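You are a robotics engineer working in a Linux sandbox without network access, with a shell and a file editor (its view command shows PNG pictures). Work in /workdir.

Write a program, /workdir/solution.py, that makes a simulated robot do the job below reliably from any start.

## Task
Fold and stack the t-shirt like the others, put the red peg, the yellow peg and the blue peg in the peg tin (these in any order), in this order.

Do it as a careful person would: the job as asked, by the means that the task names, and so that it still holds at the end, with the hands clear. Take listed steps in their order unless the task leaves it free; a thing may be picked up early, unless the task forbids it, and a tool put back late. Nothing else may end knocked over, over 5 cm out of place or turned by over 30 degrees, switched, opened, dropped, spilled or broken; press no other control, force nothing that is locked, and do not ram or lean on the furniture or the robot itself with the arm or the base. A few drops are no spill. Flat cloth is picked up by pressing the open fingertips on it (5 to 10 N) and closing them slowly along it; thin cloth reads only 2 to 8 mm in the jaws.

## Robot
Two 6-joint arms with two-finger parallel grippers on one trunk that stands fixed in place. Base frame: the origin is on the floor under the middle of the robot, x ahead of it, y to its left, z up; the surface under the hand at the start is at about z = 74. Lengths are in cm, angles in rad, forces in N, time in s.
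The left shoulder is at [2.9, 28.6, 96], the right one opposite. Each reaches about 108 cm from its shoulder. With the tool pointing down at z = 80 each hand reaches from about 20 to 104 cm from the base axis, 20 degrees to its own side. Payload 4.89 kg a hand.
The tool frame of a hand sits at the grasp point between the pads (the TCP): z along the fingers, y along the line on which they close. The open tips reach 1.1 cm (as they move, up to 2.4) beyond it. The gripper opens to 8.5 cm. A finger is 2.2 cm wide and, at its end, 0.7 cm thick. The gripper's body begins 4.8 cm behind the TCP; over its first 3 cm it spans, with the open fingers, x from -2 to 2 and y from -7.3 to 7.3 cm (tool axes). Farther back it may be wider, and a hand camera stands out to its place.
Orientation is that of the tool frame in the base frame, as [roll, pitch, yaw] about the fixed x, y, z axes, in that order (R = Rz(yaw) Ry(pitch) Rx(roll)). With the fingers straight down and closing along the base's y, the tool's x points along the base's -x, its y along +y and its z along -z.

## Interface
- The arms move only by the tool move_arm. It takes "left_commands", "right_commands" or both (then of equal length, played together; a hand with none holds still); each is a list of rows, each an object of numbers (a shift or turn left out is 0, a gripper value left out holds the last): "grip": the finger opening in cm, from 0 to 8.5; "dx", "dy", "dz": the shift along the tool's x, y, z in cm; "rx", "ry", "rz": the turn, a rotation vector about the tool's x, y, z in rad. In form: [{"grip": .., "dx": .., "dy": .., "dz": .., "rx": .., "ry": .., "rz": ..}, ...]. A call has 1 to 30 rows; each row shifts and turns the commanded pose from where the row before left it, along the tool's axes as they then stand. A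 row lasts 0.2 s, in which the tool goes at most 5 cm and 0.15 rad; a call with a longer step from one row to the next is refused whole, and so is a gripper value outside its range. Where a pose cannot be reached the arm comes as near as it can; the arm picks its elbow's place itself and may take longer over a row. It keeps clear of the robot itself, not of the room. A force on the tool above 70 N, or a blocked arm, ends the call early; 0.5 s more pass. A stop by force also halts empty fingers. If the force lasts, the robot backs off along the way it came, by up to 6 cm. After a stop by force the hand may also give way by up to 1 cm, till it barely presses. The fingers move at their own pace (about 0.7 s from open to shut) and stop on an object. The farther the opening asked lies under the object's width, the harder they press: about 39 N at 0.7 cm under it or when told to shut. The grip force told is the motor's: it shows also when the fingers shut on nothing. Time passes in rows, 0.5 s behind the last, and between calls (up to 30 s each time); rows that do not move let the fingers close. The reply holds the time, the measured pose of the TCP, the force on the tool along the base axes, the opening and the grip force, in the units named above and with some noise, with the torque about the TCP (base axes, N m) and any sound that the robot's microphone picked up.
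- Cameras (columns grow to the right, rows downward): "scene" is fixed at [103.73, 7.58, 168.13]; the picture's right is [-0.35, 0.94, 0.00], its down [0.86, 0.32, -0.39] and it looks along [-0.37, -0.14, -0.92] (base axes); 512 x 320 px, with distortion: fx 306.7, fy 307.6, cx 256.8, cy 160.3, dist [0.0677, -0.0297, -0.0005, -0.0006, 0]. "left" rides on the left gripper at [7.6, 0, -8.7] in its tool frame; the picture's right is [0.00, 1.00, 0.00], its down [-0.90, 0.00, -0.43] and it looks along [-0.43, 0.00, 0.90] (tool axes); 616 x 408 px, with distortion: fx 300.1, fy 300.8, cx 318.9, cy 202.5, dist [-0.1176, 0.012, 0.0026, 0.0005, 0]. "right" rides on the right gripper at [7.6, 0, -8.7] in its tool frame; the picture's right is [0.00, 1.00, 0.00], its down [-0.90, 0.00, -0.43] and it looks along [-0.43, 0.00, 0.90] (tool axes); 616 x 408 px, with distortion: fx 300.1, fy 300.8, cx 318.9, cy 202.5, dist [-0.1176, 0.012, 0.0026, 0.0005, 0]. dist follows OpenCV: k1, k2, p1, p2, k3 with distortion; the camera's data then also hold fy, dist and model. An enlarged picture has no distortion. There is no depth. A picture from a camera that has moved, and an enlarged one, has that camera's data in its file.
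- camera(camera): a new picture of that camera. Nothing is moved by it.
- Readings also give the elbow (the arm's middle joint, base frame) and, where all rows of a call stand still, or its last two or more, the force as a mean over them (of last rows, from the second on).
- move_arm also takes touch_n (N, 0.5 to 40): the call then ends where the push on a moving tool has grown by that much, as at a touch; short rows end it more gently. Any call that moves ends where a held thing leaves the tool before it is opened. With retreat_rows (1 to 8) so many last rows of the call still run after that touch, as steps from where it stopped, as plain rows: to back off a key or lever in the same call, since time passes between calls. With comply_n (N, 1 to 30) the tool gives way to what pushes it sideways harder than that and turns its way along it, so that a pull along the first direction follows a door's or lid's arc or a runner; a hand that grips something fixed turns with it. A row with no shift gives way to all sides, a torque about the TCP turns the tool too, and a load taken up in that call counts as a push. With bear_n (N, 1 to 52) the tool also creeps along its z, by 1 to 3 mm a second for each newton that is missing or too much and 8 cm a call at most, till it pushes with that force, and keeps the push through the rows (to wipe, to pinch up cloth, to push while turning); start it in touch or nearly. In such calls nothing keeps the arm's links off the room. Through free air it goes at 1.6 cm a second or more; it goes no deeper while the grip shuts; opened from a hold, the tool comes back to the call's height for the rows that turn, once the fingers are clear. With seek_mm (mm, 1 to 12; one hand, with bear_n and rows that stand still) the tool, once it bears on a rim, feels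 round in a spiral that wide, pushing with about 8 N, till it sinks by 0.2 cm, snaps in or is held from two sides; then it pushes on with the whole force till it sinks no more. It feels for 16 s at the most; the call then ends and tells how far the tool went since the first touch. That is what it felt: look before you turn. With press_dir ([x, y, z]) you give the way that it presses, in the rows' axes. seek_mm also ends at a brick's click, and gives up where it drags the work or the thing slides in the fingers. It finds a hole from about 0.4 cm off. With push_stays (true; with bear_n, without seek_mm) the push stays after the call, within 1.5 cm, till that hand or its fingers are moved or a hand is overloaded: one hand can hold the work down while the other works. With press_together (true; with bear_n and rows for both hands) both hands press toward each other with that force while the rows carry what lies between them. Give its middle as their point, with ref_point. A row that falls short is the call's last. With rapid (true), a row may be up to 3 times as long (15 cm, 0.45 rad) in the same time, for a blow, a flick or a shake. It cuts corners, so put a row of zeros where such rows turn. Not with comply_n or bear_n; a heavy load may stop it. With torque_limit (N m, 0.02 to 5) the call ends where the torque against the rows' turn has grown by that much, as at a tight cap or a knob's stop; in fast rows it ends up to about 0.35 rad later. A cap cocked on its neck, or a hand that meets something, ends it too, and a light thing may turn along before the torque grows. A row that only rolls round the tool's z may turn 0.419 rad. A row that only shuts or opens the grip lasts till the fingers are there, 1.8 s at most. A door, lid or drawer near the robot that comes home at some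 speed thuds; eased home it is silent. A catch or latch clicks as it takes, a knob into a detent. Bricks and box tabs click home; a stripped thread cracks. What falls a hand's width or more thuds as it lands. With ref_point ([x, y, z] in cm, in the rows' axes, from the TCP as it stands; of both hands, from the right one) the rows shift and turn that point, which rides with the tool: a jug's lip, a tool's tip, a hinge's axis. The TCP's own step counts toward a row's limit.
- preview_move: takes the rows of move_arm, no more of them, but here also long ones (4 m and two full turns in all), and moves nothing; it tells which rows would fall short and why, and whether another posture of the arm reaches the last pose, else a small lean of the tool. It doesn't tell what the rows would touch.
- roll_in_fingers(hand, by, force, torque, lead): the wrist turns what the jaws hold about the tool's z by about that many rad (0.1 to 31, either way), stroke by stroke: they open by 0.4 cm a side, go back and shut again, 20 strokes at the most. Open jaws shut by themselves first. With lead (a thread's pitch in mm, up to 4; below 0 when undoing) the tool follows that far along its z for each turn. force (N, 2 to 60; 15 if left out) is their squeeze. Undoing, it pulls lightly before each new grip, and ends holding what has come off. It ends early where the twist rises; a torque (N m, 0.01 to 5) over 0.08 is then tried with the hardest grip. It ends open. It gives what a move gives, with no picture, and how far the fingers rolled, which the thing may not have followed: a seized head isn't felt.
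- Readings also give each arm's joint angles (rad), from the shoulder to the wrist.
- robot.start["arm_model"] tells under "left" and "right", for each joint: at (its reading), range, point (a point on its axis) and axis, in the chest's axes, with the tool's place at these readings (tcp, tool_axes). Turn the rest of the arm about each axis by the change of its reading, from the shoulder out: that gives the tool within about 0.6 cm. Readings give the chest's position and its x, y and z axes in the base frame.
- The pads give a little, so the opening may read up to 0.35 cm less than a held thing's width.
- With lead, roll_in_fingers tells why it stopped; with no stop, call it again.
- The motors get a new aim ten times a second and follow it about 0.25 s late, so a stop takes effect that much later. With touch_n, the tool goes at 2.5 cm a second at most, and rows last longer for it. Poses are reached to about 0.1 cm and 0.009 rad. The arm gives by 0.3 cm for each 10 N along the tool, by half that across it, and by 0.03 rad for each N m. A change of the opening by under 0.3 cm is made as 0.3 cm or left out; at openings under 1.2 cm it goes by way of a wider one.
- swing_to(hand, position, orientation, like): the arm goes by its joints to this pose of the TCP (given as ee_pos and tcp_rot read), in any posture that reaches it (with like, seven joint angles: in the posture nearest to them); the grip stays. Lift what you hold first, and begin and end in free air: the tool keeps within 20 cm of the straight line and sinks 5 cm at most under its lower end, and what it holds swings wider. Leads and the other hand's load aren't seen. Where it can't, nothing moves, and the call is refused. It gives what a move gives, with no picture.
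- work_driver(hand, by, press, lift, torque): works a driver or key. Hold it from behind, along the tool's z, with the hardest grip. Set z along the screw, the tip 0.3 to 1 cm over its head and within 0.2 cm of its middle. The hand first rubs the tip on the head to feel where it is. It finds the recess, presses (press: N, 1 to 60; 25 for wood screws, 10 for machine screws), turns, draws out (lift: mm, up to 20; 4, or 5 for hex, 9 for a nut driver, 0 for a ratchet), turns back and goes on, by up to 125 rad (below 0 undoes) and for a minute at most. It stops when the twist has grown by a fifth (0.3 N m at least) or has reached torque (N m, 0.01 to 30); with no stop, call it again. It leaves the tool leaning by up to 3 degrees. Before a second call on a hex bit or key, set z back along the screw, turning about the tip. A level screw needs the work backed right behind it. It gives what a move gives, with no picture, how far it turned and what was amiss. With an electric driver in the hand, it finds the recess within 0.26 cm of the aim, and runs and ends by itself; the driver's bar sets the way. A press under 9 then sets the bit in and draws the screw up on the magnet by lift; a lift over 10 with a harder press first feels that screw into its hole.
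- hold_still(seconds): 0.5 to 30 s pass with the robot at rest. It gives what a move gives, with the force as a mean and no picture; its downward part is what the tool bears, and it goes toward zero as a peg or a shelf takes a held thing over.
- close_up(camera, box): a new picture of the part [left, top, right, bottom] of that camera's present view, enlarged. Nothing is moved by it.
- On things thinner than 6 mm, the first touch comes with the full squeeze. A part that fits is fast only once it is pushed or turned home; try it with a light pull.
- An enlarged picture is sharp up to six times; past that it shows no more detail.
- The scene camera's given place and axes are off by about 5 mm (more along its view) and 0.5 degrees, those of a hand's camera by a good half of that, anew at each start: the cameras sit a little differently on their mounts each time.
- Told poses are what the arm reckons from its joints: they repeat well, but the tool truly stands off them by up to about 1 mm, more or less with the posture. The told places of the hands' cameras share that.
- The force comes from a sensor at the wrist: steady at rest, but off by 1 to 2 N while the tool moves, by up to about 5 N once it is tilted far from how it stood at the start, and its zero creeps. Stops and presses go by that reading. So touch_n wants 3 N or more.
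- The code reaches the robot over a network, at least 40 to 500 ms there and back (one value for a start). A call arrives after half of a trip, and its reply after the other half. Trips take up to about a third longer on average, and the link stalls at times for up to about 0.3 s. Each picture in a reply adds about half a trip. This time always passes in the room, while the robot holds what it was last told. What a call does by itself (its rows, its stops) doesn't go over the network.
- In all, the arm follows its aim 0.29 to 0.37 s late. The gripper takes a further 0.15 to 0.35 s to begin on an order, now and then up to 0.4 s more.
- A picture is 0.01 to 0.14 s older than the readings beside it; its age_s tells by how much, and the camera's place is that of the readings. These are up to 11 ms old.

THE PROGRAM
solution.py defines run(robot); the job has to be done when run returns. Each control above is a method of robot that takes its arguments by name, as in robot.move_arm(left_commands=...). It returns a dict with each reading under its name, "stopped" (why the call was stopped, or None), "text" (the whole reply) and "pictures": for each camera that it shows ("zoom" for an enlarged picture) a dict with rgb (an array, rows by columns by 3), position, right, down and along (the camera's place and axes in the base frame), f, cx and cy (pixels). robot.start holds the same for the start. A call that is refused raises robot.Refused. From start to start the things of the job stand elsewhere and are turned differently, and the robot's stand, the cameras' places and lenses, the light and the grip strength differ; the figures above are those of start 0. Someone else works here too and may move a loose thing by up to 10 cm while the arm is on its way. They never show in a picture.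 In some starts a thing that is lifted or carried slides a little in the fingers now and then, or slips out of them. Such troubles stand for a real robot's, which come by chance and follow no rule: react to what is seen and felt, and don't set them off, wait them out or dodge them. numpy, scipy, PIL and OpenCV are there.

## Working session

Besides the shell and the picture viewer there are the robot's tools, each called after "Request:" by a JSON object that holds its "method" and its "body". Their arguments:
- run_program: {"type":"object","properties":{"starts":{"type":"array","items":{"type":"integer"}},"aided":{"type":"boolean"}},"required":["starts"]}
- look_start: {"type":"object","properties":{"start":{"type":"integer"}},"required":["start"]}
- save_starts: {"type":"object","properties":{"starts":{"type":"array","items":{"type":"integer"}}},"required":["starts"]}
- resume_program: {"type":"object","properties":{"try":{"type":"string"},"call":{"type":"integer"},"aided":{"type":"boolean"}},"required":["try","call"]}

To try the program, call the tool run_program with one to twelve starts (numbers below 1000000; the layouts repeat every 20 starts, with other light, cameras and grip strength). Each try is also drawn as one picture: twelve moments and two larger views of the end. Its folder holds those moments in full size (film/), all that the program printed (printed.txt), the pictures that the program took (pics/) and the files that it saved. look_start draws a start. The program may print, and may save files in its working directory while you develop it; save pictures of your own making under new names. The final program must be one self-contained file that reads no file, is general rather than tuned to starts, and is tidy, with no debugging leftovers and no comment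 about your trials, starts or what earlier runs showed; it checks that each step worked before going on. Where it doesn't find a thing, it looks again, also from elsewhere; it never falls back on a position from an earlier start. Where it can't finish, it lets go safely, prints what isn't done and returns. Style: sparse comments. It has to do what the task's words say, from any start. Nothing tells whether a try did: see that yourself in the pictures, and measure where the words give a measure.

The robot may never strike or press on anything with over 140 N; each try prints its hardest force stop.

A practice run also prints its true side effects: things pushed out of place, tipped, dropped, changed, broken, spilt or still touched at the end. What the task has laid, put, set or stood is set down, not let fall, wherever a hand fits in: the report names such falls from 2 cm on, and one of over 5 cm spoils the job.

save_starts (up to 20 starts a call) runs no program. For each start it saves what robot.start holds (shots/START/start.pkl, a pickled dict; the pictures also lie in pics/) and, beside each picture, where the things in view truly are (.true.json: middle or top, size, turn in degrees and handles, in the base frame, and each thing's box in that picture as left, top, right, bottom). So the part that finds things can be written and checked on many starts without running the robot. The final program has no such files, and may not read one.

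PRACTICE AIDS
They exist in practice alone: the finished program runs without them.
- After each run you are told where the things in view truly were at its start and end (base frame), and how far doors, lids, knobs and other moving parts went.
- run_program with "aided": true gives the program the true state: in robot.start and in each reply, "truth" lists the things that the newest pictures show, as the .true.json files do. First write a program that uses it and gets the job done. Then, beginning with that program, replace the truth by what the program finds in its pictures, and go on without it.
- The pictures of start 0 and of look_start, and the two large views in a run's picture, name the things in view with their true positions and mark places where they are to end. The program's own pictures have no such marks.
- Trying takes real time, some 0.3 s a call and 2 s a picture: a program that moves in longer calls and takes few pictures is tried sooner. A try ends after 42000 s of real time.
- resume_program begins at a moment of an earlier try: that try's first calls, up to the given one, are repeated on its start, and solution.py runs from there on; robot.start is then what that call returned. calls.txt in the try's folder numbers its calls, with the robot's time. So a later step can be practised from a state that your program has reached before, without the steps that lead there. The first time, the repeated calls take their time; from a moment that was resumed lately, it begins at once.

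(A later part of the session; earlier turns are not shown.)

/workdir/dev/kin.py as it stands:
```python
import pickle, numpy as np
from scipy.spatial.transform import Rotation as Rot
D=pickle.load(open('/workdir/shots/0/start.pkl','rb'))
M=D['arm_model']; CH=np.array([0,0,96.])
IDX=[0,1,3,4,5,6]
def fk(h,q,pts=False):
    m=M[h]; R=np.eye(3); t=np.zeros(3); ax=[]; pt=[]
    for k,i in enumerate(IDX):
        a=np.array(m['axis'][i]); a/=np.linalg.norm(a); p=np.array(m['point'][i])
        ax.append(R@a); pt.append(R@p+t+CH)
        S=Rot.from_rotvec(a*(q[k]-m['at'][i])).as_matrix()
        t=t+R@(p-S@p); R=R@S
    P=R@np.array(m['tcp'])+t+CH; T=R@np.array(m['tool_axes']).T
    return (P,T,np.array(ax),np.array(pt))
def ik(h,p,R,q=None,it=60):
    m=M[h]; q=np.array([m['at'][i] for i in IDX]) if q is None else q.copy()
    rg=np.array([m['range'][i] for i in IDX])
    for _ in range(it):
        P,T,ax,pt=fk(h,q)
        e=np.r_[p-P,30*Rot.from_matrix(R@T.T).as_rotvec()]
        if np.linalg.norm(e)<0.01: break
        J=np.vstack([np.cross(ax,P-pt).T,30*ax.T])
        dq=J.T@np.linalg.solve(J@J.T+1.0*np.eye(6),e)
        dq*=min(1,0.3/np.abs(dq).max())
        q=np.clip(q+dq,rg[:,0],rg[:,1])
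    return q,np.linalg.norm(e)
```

View /workdir/v/a.png

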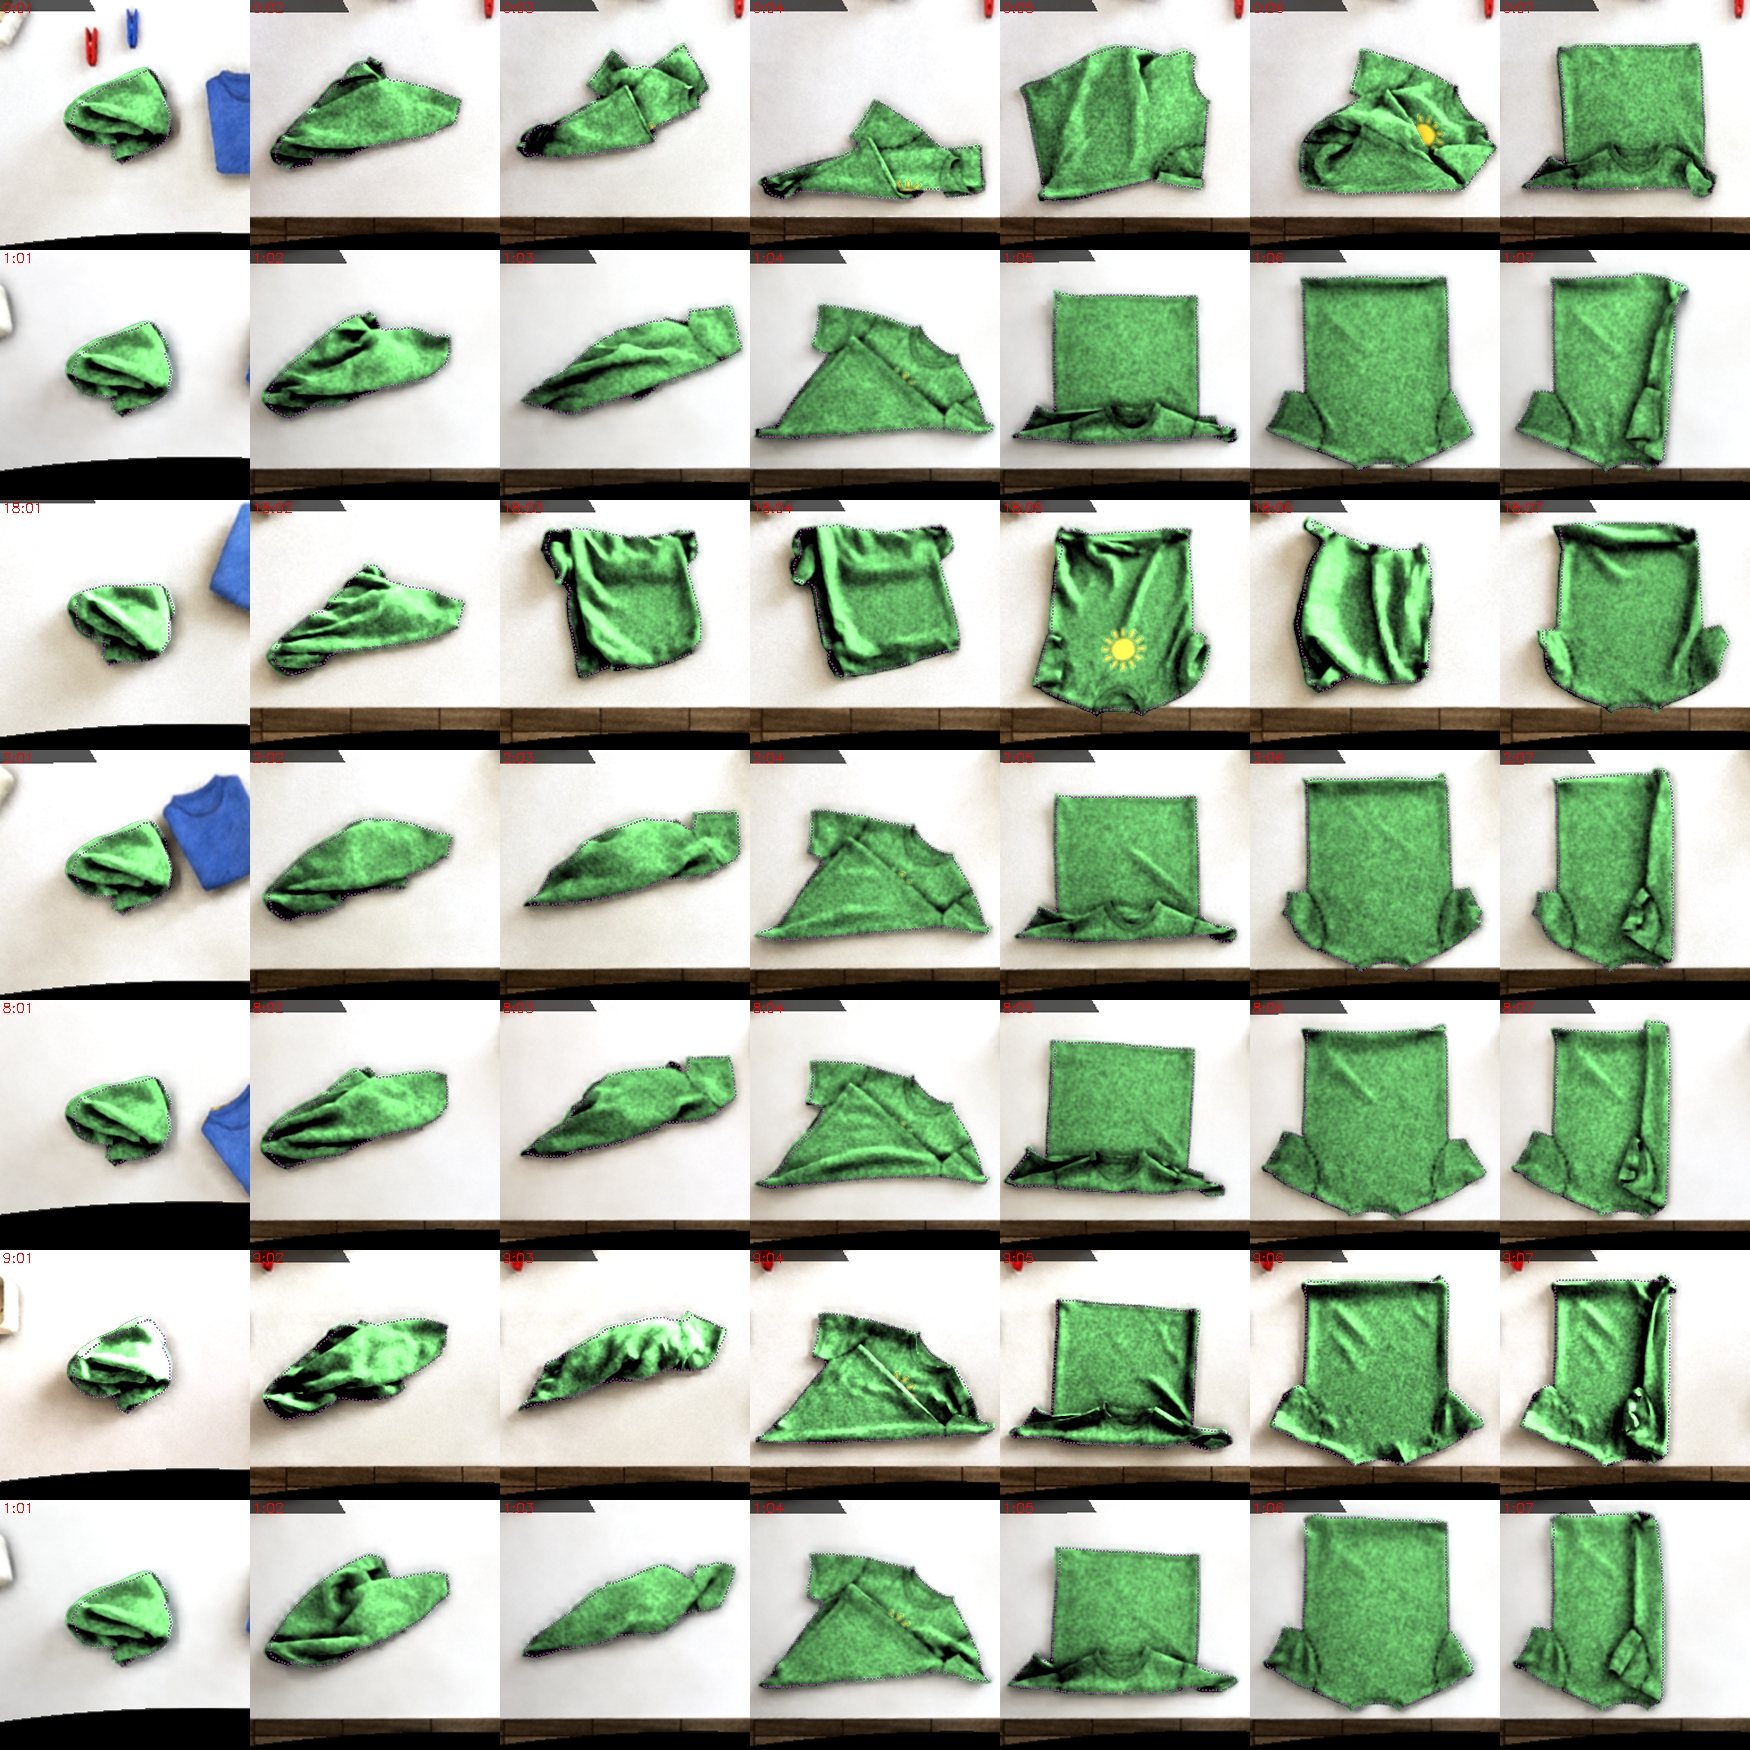

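```bash
cd /workdir; cp -r src src_013; cat dev/mock.py; cat dev/vt.py; sed -n '/map07/,/map08/p;/map10/,/map11/p' runs/008_start1/log.txt | cut -c1-300; grep -h "STOP" runs/013_*/log.txt | grep -v "touch" | sed 's/.*STOP/STOP/' | sort | uniq -c | sort -rn | head
```

```text
import sys,pickle,json,copy,os,math,numpy as np,cv2
sys.path.insert(0,'/workdir/dev')
from kin import ik,fk,IDX
from scipy.spatial.transform import Rotation as Rot
X0=[38,39.5,38.5,49.5,39,43.5,39,39.5,39.5,39.5,34.5,40,49,39,38.5,44.5,39.5,39.5,49.5,44.5]
YL=[34,49,50,43,45,40.5,45,55.5,55.5,35,28.5,34,35,48,34.5,35,54.5,35,44.5,39]
PILE={0:(70,-59),1:(85.7,-49),2:(84.6,-39),3:(95.5,-50),6:(66.5,-40.5),9:(76,-65),10:(73,-61),11:(66,-54),12:(81.5,-62),13:(74,-48),14:(74,-53),16:(74,-30)}
PILE.update({5:(86,-48),8:(77.5,-38.2),18:(93,-51)}); PA={0:6,1:-20,2:27,3:14,5:28,6:-9,8:35,9:3,10:6,11:6,13:-10,14:-18,16:4,18:-24}
H=np.array([(0,0),(0,15),(22.8,15),(21.2,18),(29.2,24.1),(36.7,13.9),(40,6),(41,5.2),(39.3,2.5),(39,0)]); SH=np.vstack([H,H[::-1]*[1,-1]])
def R2(a): return np.array([[math.cos(a),-math.sin(a)],[math.sin(a),math.cos(a)]])
def rect(l,w): return np.array([[l,w],[l,-w],[-l,-w],[-l,w]])/2
class Refused(Exception): pass
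def segd(a,b,c,d):
    t=np.linspace(0,1,12)[:,None]; return np.linalg.norm((a+(b-a)*t)[:,None]-(c+(d-c)*t)[None],axis=2).min()
class Mock:
    Refused=Refused
    def __init__(s,n):
        s.k=n; s.start=pickle.load(open(f'/workdir/shots/{n}/start.pkl','rb'))
        T={t['name']:t for t in json.load(open(f'/workdir/shots/{n}/pics/000_scene.true.json'))['things']}
        s.obj={c:[np.array(T[c+' peg']['centre'][:2]),math.radians(T[c+' peg']['yaw'])] for c in('red','yellow','blue')}
        s.obj['tin']=[np.array(T['tin']['top'][:2]),math.radians(T['tin']['yaw'])]
        c=np.array(T['green t-shirt']['centre'][:2]); s.cloth=np.array([[1.4,12.8],[-10.7,1.8],[-5,-8.5],[8.8,-4.8],[7,6]])+c; s.sun=None; s.cz=76
        s.pile=np.array(PILE.get(n,(c[0],c[1]-28))); s.pa=math.radians(PA.get(n,0)); s.stage=0; s.held={}; s.awake=0
        s.p={h:np.array(s.start[h+'_ee_pos']) for h in('left','right')}
        s.R={h:Rot.from_euler('xyz',s.start[h+'_tcp_rot']).as_matrix() for h in s.p}
        s.q={h:ik(h,s.p[h],s.R[h])[0] for h in s.p}; s.g={h:8.5 for h in s.p}; s.t=0; s.n=0
    def rep(s):
        s.n+=1
        d={'clock':s.t,'stopped':None,'text':''}
        for h in s.p:
            d[h+'_ee_pos']=list(s.p[h]); d[h+'_tcp_rot']=list(Rot.from_matrix(s.R[h]).as_euler('xyz')); d[h+'_finger_gap']=s.g[h]; d[h+'_ft_force']=[0,0,0]
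        return d
    def tip(s,h): return (s.p[h]+2.4*s.R[h][:,2])[:2]
    def yaw(s,h): return math.atan2(s.R[h][1,1],s.R[h][0,1])
    def grip(s,h,g):
        if g>0:
            s.g[h]=g
            if s.held.pop(h,(0,))[0]=='cloth' and not s.held: s.next(h)
            return
        s.g[h]=0
        for k,(c,a) in sorted(s.obj.items(),key=lambda o:np.linalg.norm(o[1][0]-s.tip(h))):
            if np.linalg.norm(c-s.tip(h))<(7 if k=='tin' else 1.2): s.held[h]=(k,R2(-s.yaw(h))@(c-s.tip(h)),a-s.yaw(h)); s.g[h]=2.0 if k!='tin' else .1; return
        if cv2.pointPolygonTest(s.cloth.astype(np.float32),tuple(map(float,s.tip(h))),True)>-.5: s.held[h]=('cloth',); s.g[h]=.24
        else: print('missed',h,s.tip(h))
    def next(s,h):
        s.stage+=1; s.cz=74.4; L,Rr=s.tip('left'),s.tip('right'); m=(L+Rr)/2; s.sun=None
        def put(P,o,a): return np.array(P)@R2(a).T+o
        if s.stage<3: s.cloth=put([[2,0],[-10,5],[-28,8],[-45,0],[-30,-7],[-10,-4]],s.tip(h),2.0 if h=='right' else -2.0); s.awake=s.awake or s.t-10
        elif s.stage==3: s.cloth=put([[-1,24],[-1,-24],[14,-14],[28,2],[25,10],[16,11]],m,0)
        elif s.stage==4: s.cloth=put([[-1,23],[-1,-23],[7,-19],[6,-15],[28,-15],[28,15],[6,15],[7,19]],m,0)
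        elif s.stage>=5 and s.P['style']=='tuck':
            if s.stage==5: s.o=m-[1.5,0]; s.cloth=put(SH,s.o,0); s.sun=m+[27,0]
            elif s.stage==6: s.cloth=put(np.c_[SH[:,0],np.minimum(SH[:,1],9)],s.o,0)
            elif s.stage==7: s.cloth=put(np.c_[SH[:,0],SH[:,1].clip(-9,9)],s.o,0)
            else: s.cloth=rect(21.5,18)@R2(s.pa).T+s.pile; s.cz=79.5; s.awake=s.t-s.awake; s.stage=11
        elif s.stage==5 and s.k%2==0: s.stage=7; s.o=m+[2,0]; s.cloth=put(SH,s.o,math.pi)
        elif s.stage==5: s.cloth=put(SH,m+[2,0],math.pi); s.sun=m+[-26,0]
        elif s.stage==6: s.cloth=put(np.c_[np.minimum(SH[:,0],27),SH[:,1]],m+[0,-2],math.pi/2)
        elif s.stage==7: s.o=m+[2,0]; s.cloth=put(SH,s.o,math.pi)
        elif s.stage==8: s.cloth=put(np.c_[SH[:,0],np.minimum(SH[:,1],9)],s.o,math.pi)
        elif s.stage==9: s.cloth=put(np.c_[SH[:,0],SH[:,1].clip(-9,9)],s.o,math.pi)
        elif s.stage==10: s.cloth=put(np.c_[SH[:,0].clip(19.3,99),SH[:,1].clip(-9,9)],s.o,math.pi)
        else: s.cloth=rect(21.5,18)@R2(s.pa).T+s.pile; s.cz=79.5; s.awake=s.t-s.awake
    def move_arm(s,**k):
        m=3 if k.get('rapid') else 1; assert not(m==3 and 'bear_n' in k)
        rows={h:k.get(h+'_commands') for h in s.p if k.get(h+'_commands')}; n=len(next(iter(rows.values()))); assert n<=30 and all(len(r)==n for r in rows.values())
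        worst={h:(0,0) for h in rows}; near=99; t0=s.tip('right')
        for i in range(n):
            for h in rows:
                r=rows[h][i]
                d=np.array([r.get(a,0) for a in('dx','dy','dz')]); w=np.array([r.get(a,0) for a in('rx','ry','rz')])
                assert np.linalg.norm(d)<=5*m and np.linalg.norm(w)<=.15*m,(d,w)
                s.p[h]=s.p[h]+s.R[h]@d; s.R[h]=s.R[h]@Rot.from_rotvec(w).as_matrix()
                q,e=ik(h,s.p[h],s.R[h],s.q[h]); worst[h]=np.maximum(worst[h],(e,np.abs(q-s.q[h]).max())); s.q[h]=q
                o=s.held.get(h)
                if s.stage==11 and h=='right' and s.p[h][2]<77.5 and s.g[h]>8:
                    l=R2(-s.pa)@(s.tip(h)-s.pile); d=np.array([12,10])-np.abs(l)
                    if d.min()>0: j=np.argmin(d); v=R2(s.pa)[:,j]*-np.sign(l[j])*d[j]; s.pile=s.pile+v; s.cloth=s.cloth+v
                if o and o[0]!='cloth': s.obj[o[0]]=[s.tip(h)+R2(s.yaw(h))@o[1],o[2]+s.yaw(h)]
            for h in rows:
                if 'grip' in rows[h][i]: s.grip(h,rows[h][i]['grip'])
            A,B=[np.vstack([fk(h,s.q[h])[3][2:],s.p[h]-8*s.R[h][:,2]]) for h in s.p]
            near=min(near,min(segd(A[a],A[a+1],B[b],B[b+1]) for a in range(4) for b in range(4)))
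        for h in rows:
            if worst[h][0]>.2 or worst[h][1]>.6 or abs(np.sin(s.q[h][4]))<.3 or s.q[h][2]>2.5: print('call',s.n+1,'stage',s.stage,h,'err %.1f dq %.2f'%tuple(worst[h]),s.p[h],np.round(s.q[h],2))
        if near<13.5: print('call',s.n+1,'stage',s.stage,'arms %.0f apart'%near)
        s.t+=.2*n+.9
        if k.get('bear_n')==9: s.pile=s.pile+s.tip('right')-t0
        d=s.rep()
        if k.get('touch_n')==4 and s.g['right']==0: s.p['right'][2]=80.6; d=s.rep(); d['stopped']='touch'
        return d
    def close_up(s,camera,box): s.rep(); return {}
    def hold_still(s,seconds): return s.rep()
    def camera(s,camera):
        s.t+=.3; s.rep(); d={}; p=dict(s.start['pictures'][camera])
        if camera!='scene':
            R=s.R[camera]; p['position']=s.p[camera]+R@[7.6,0,-8.7]; p['right']=R@[0,1,0]; p['down']=R@[-.903,0,-.43]; p['along']=R@[-.43,0,.903]; p['dist']=[0]*5
            im=np.full_like(p['rgb'],(70,50,30))
            def poly(P,z,col):
                q=(np.c_[P,np.full(len(P),z)]-p['position'])@np.array([p['right'],p['down'],p['along']]).T
                q[:,2]=np.maximum(q[:,2],3); cv2.fillPoly(im,[np.round(16*(q[:,:2]/q[:,2:]*p['f']+[p['cx'],p['cy']])).astype(np.int32)],col,cv2.LINE_AA,4)
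            for i in range(8):
                for j in range(12): poly(rect(10.2,10.2)+[X0[s.k]+5+10*i,YL[s.k]-5-10*j],74,(205,200,195))
            poly(np.array([[-10.7,8.7],[8.5,8.7],[10.7,4],[10.7,-4],[8.5,-8.7],[-10.7,-8.7]])@R2(s.pa).T+s.pile,78,(40,70,160))
            for c in np.random.RandomState(0).uniform(-7,7,(40,2)): poly(rect(.6,.6)+.8*c+s.pile,78.2,(25,45,110))
            c,a=s.obj['tin']; poly(rect(13,11)@R2(a).T+c,78.5,(215,210,200)); poly(rect(12.2,10.2)@R2(a).T+c,78.5,(150,138,110))
            for k,col in(('red',(170,20,20)),('yellow',(210,175,30)),('blue',(20,60,170))): poly(rect(8,2.1)@R2(s.obj[k][1]).T+s.obj[k][0],75,col)
            poly(s.cloth,s.cz,(40,120,55))
            if s.sun is not None: poly(rect(4.5,4.5)+s.sun,s.cz,(220,200,50))
            p['rgb']=im
        d['pictures']={camera:p}; return d
if __name__=='__main__':
    os.makedirs('/tmp/mock',exist_ok=True); os.chdir('/tmp/mock'); sys.path.insert(0,'/workdir'); import solution
    for n in sys.argv[1:]:
        open('log.txt','w'); m=Mock(int(n)); m.P=solution.P; P0=dict(m.P); p0=m.pile; solution.run(m); m.P.update(P0); print('start',n,'t %.0f cloth %.0f stage %d'%(m.t,m.awake,m.stage),'pile',m.pile-p0,*[l.strip()[:34] for l in open('log.txt') if l.startswith(('park','dock'))])
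import sys,os,json,glob,time,pickle
src=''.join(open(f'/workdir/src/{n}.py').read() for n in ['a_motion','b_vision'])
VERB=[0]
def note(*a,**k):
    if VERB[0]: print('   ',*a)
exec(src)
np.set_printoptions(precision=1,suppress=True,linewidth=200)
def view(f,gap=8.5):
    p=json.load(open(f[:-4]+'.json')); p['rgb']=cv2.imread(f)[...,::-1].copy()
    y=np.array(p['right']); dn=np.array(p['down']); al=np.array(p['along'])
    z=unit(-0.43*dn+0.903*al); x=np.cross(y,z); R=np.c_[x,y,z]
    return View(p,(np.array(p['position'])-R@[7.6,0,-8.7],R),gap)
def show(grid,v,z=74.4):
    rgb,seen=grid.sample(v,z); im=np.clip(rgb[...,::-1]*210,0,255).astype(np.uint8); im[~seen]//=3
    return im
def up(im): return np.ascontiguousarray(im[::-1,::-1])
cloth 1128 0.00 [61.3  3.6] map07
folded side [ -0.9 -24. ] [42.1 13. ]
pinch {right:[48.8 21.7 74.8|0.00|0.15 0.00] left:[79.5 14.7 74.6|0.00|0.00 0.00]}
  #101 t=199.8 r=13 move 8 {left:[79.5 14.7 74.6|0.00|0.00 0.00] right:[48.8 21.7 74.8|0.00|0.15 0.00]} l(e=0.3 g=2.04 F=[-1 -1  0]) r(e=0.2 g=1.99 F=[0 0 0])
  #102 t=202.7 r=67 move 7 {left:[79.5 13.7 74.6|0.00|0.00 0.00] right:[48.8 20.7 74.8|0.00|0.15 0.00]} l(e=0.5 g=0.21 F=[-1  0  7]) r(e=0.6 g=0.00 F=[1 0 6])
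  #103 t=202.7 r=6 peek truth [[81.7, 15.0, 74.1], [78.6, -13.6, 74.2], [46.0, -6.2, 75.3], [47.7, 21.6, 74.1]] neck [40.3, -0.2, 74.2] open 0.76 top 78.0
  #104 t=206.0 r=65 move 4 {left:[79.7 13.4 87.0|0.00|0.00 0.00] right:[48.6 20.7 87.1|0.00|0.15 0.00]} l(e=0.2 g=3.59 F=[ 0 -1  0]) r(e=0.2 g=3.59 F=[0 0 0])
put down []
  #105 t=207.4 r=5 move 4 {left:[79.7 13.4 100.0|0.00|0.00 0.00] right:[48.0 20.7 100.0|0.00|0.15 0.00]} l(e=4.6 g=3.59 F=[-1 -1  0]) r(e=6.4 g=3.59 F=[0 0 0]) TEXT right hand out of reach, approached as far as the arm can: row 3 (row 3: the arm would meet the other arm; short by 1.8 cm and 0.0 rad)
  #106 t=209.2 r=5 move 5 {left:[55.5 16.0 125.0|0.00|0.00 0.00] right:[55.5 -16.0 125.0|0.00|0.00 0.00]} l(e=0.2 g=8.48 F=[ 0 -1  0]) r(e=0.2 g=8.53 F=[ 0 -1  0])
  #107 t=209.2 r=2 look left truth [[82.3, 15.7, 74.2], [78.6, -13.6, 74.2], [46.0, -6.2, 75.3], [47.4, 23.1, 74.4]] neck [40.3, -0.2, 74.2] open 0.77 top 78.0
  #108 t=209.2 r=2 look right truth [[82.3, 15.7, 74.2], [78.6, -13.6, 74.2], [46.0, -6.2, 75.3], [47.4, 23.1, 74.4]] neck [40.3, -0.2, 74.2] open 0.77 top 78.0
cloth 1131 0.00 [61.4  3.5] map08
cloth 1304 0.00 [61.8 -0.4] map10
hem candidate [ 82.2 -14.7] [81.  15.2] 29.90 1.00 0.06 0.65
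fit Box(81.9,0.1 -179deg 0.0x0.0 top 74.0) 0.69 44.38
pinch {left:[49.8 -19.6 74.8|0.01|0.15 0.00] right:[80.3 -13.6 74.6|0.01|0.00 0.00]}
  #129 t=259.4 r=13 move 8 {left:[49.8 -19.6 74.8|0.01|0.15 0.00] right:[80.3 -13.6 74.6|0.01|0.00 0.00]} l(e=0.3 g=2.04 F=[ 0 -1  0]) r(e=0.2 g=2.04 F=[0 0 0])
  #130 t=261.6 r=49 move 7 {left:[49.8 -18.6 74.8|0.01|0.15 0.00] right:[80.3 -12.6 74.6|0.01|0.00 0.00]} l(e=0.5 g=0.17 F=[-1 -1  7]) r(e=0.3 g=0.00 F=[ 0 -2  6])
  #131 t=261.6 r=5 peek truth [[80.6, 16.0, 74.2], [82.5, -13.6, 74.1], [48.1, -18.9, 74.1], [47.7, 17.5, 74.1]] neck [42.0, 0.2, 74.2] open 0.87 top 77.5
  #132 t=264.6 r=57 move 4 {left:[49.5 -18.8 87.1|0.01|0.15 0.00] right:[80.2 -12.5 87.1|0.01|0.00 0.00]} l(e=0.3 g=3.63 F=[ 0 -1  0]) r(e=0.2 g=3.59 F=[0 0 0])
put down []
  #133 t=266.2 r=4 move 4 {left:[48.9 -18.9 100.1|0.01|0.15 0.00] right:[80.2 -12.5 100.1|0.01|0.00 0.00]} l(e=2.8 g=3.63 F=[ 0 -2  0]) r(e=0.2 g=3.59 F=[0 0 0]) TEXT left hand out of reach, approached as far as the arm can: row 4 (row 4: the arm would meet the other arm; short by 2.7 cm and 0.0 rad
  #134 t=268.0 r=4 move 5 {left:[55.5 16.0 125.0|0.00|0.00 0.00] right:[55.5 -16.0 125.0|0.00|0.00 0.00]} l(e=0.1 g=8.48 F=[0 0 0]) r(e=0.1 g=8.53 F=[ 0  0 -1])
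  #135 t=268.0 r=1 look left truth [[80.6, 16.0, 74.2], [82.8, -13.8, 74.2], [47.8, -19.5, 74.4], [47.7, 17.5, 74.1]] neck [42.0, 0.2, 74.2] open 0.87 top 77.8
  #136 t=268.0 r=2 look right truth [[80.6, 16.0, 74.2], [82.8, -13.8, 74.2], [47.8, -19.5, 74.4], [47.7, 17.5, 74.1]] neck [42.0, 0.2, 74.2] open 0.87 top 77.8
cloth 1292 0.00 [62.  -0.1] map11
      6 STOP stopped in row 11 (left hand): the force on the tool changed by as much as was asked; the 
      3 STOP stopped in row 7 (right hand): the force on the tool changed by as much as was asked; the 
      3 STOP stopped in row 19 (right hand): the force on the tool changed by as much as was asked; the
      2 STOP stopped in row 20 (right hand): the force on the tool changed by as much as was asked; the
      1 STOP stopped in row 8 (left hand): the held thing left the tool; the commanded pose is now the 
      1 STOP stopped in row 7 (left hand): the force on the tool changed by as much as was asked; the c
      1 STOP stopped in row 6 (right hand): the force on the tool changed by as much as was asked; the 
      1 STOP stopped in row 5 (left hand): the held thing left the tool; the commanded pose is now the 
      1 STOP stopped in row 3 (left hand): the force on the tool changed by as much as was asked; the c
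      1 STOP stopped in row 18 (right hand): the force on the tool changed by as much as was asked; the
```

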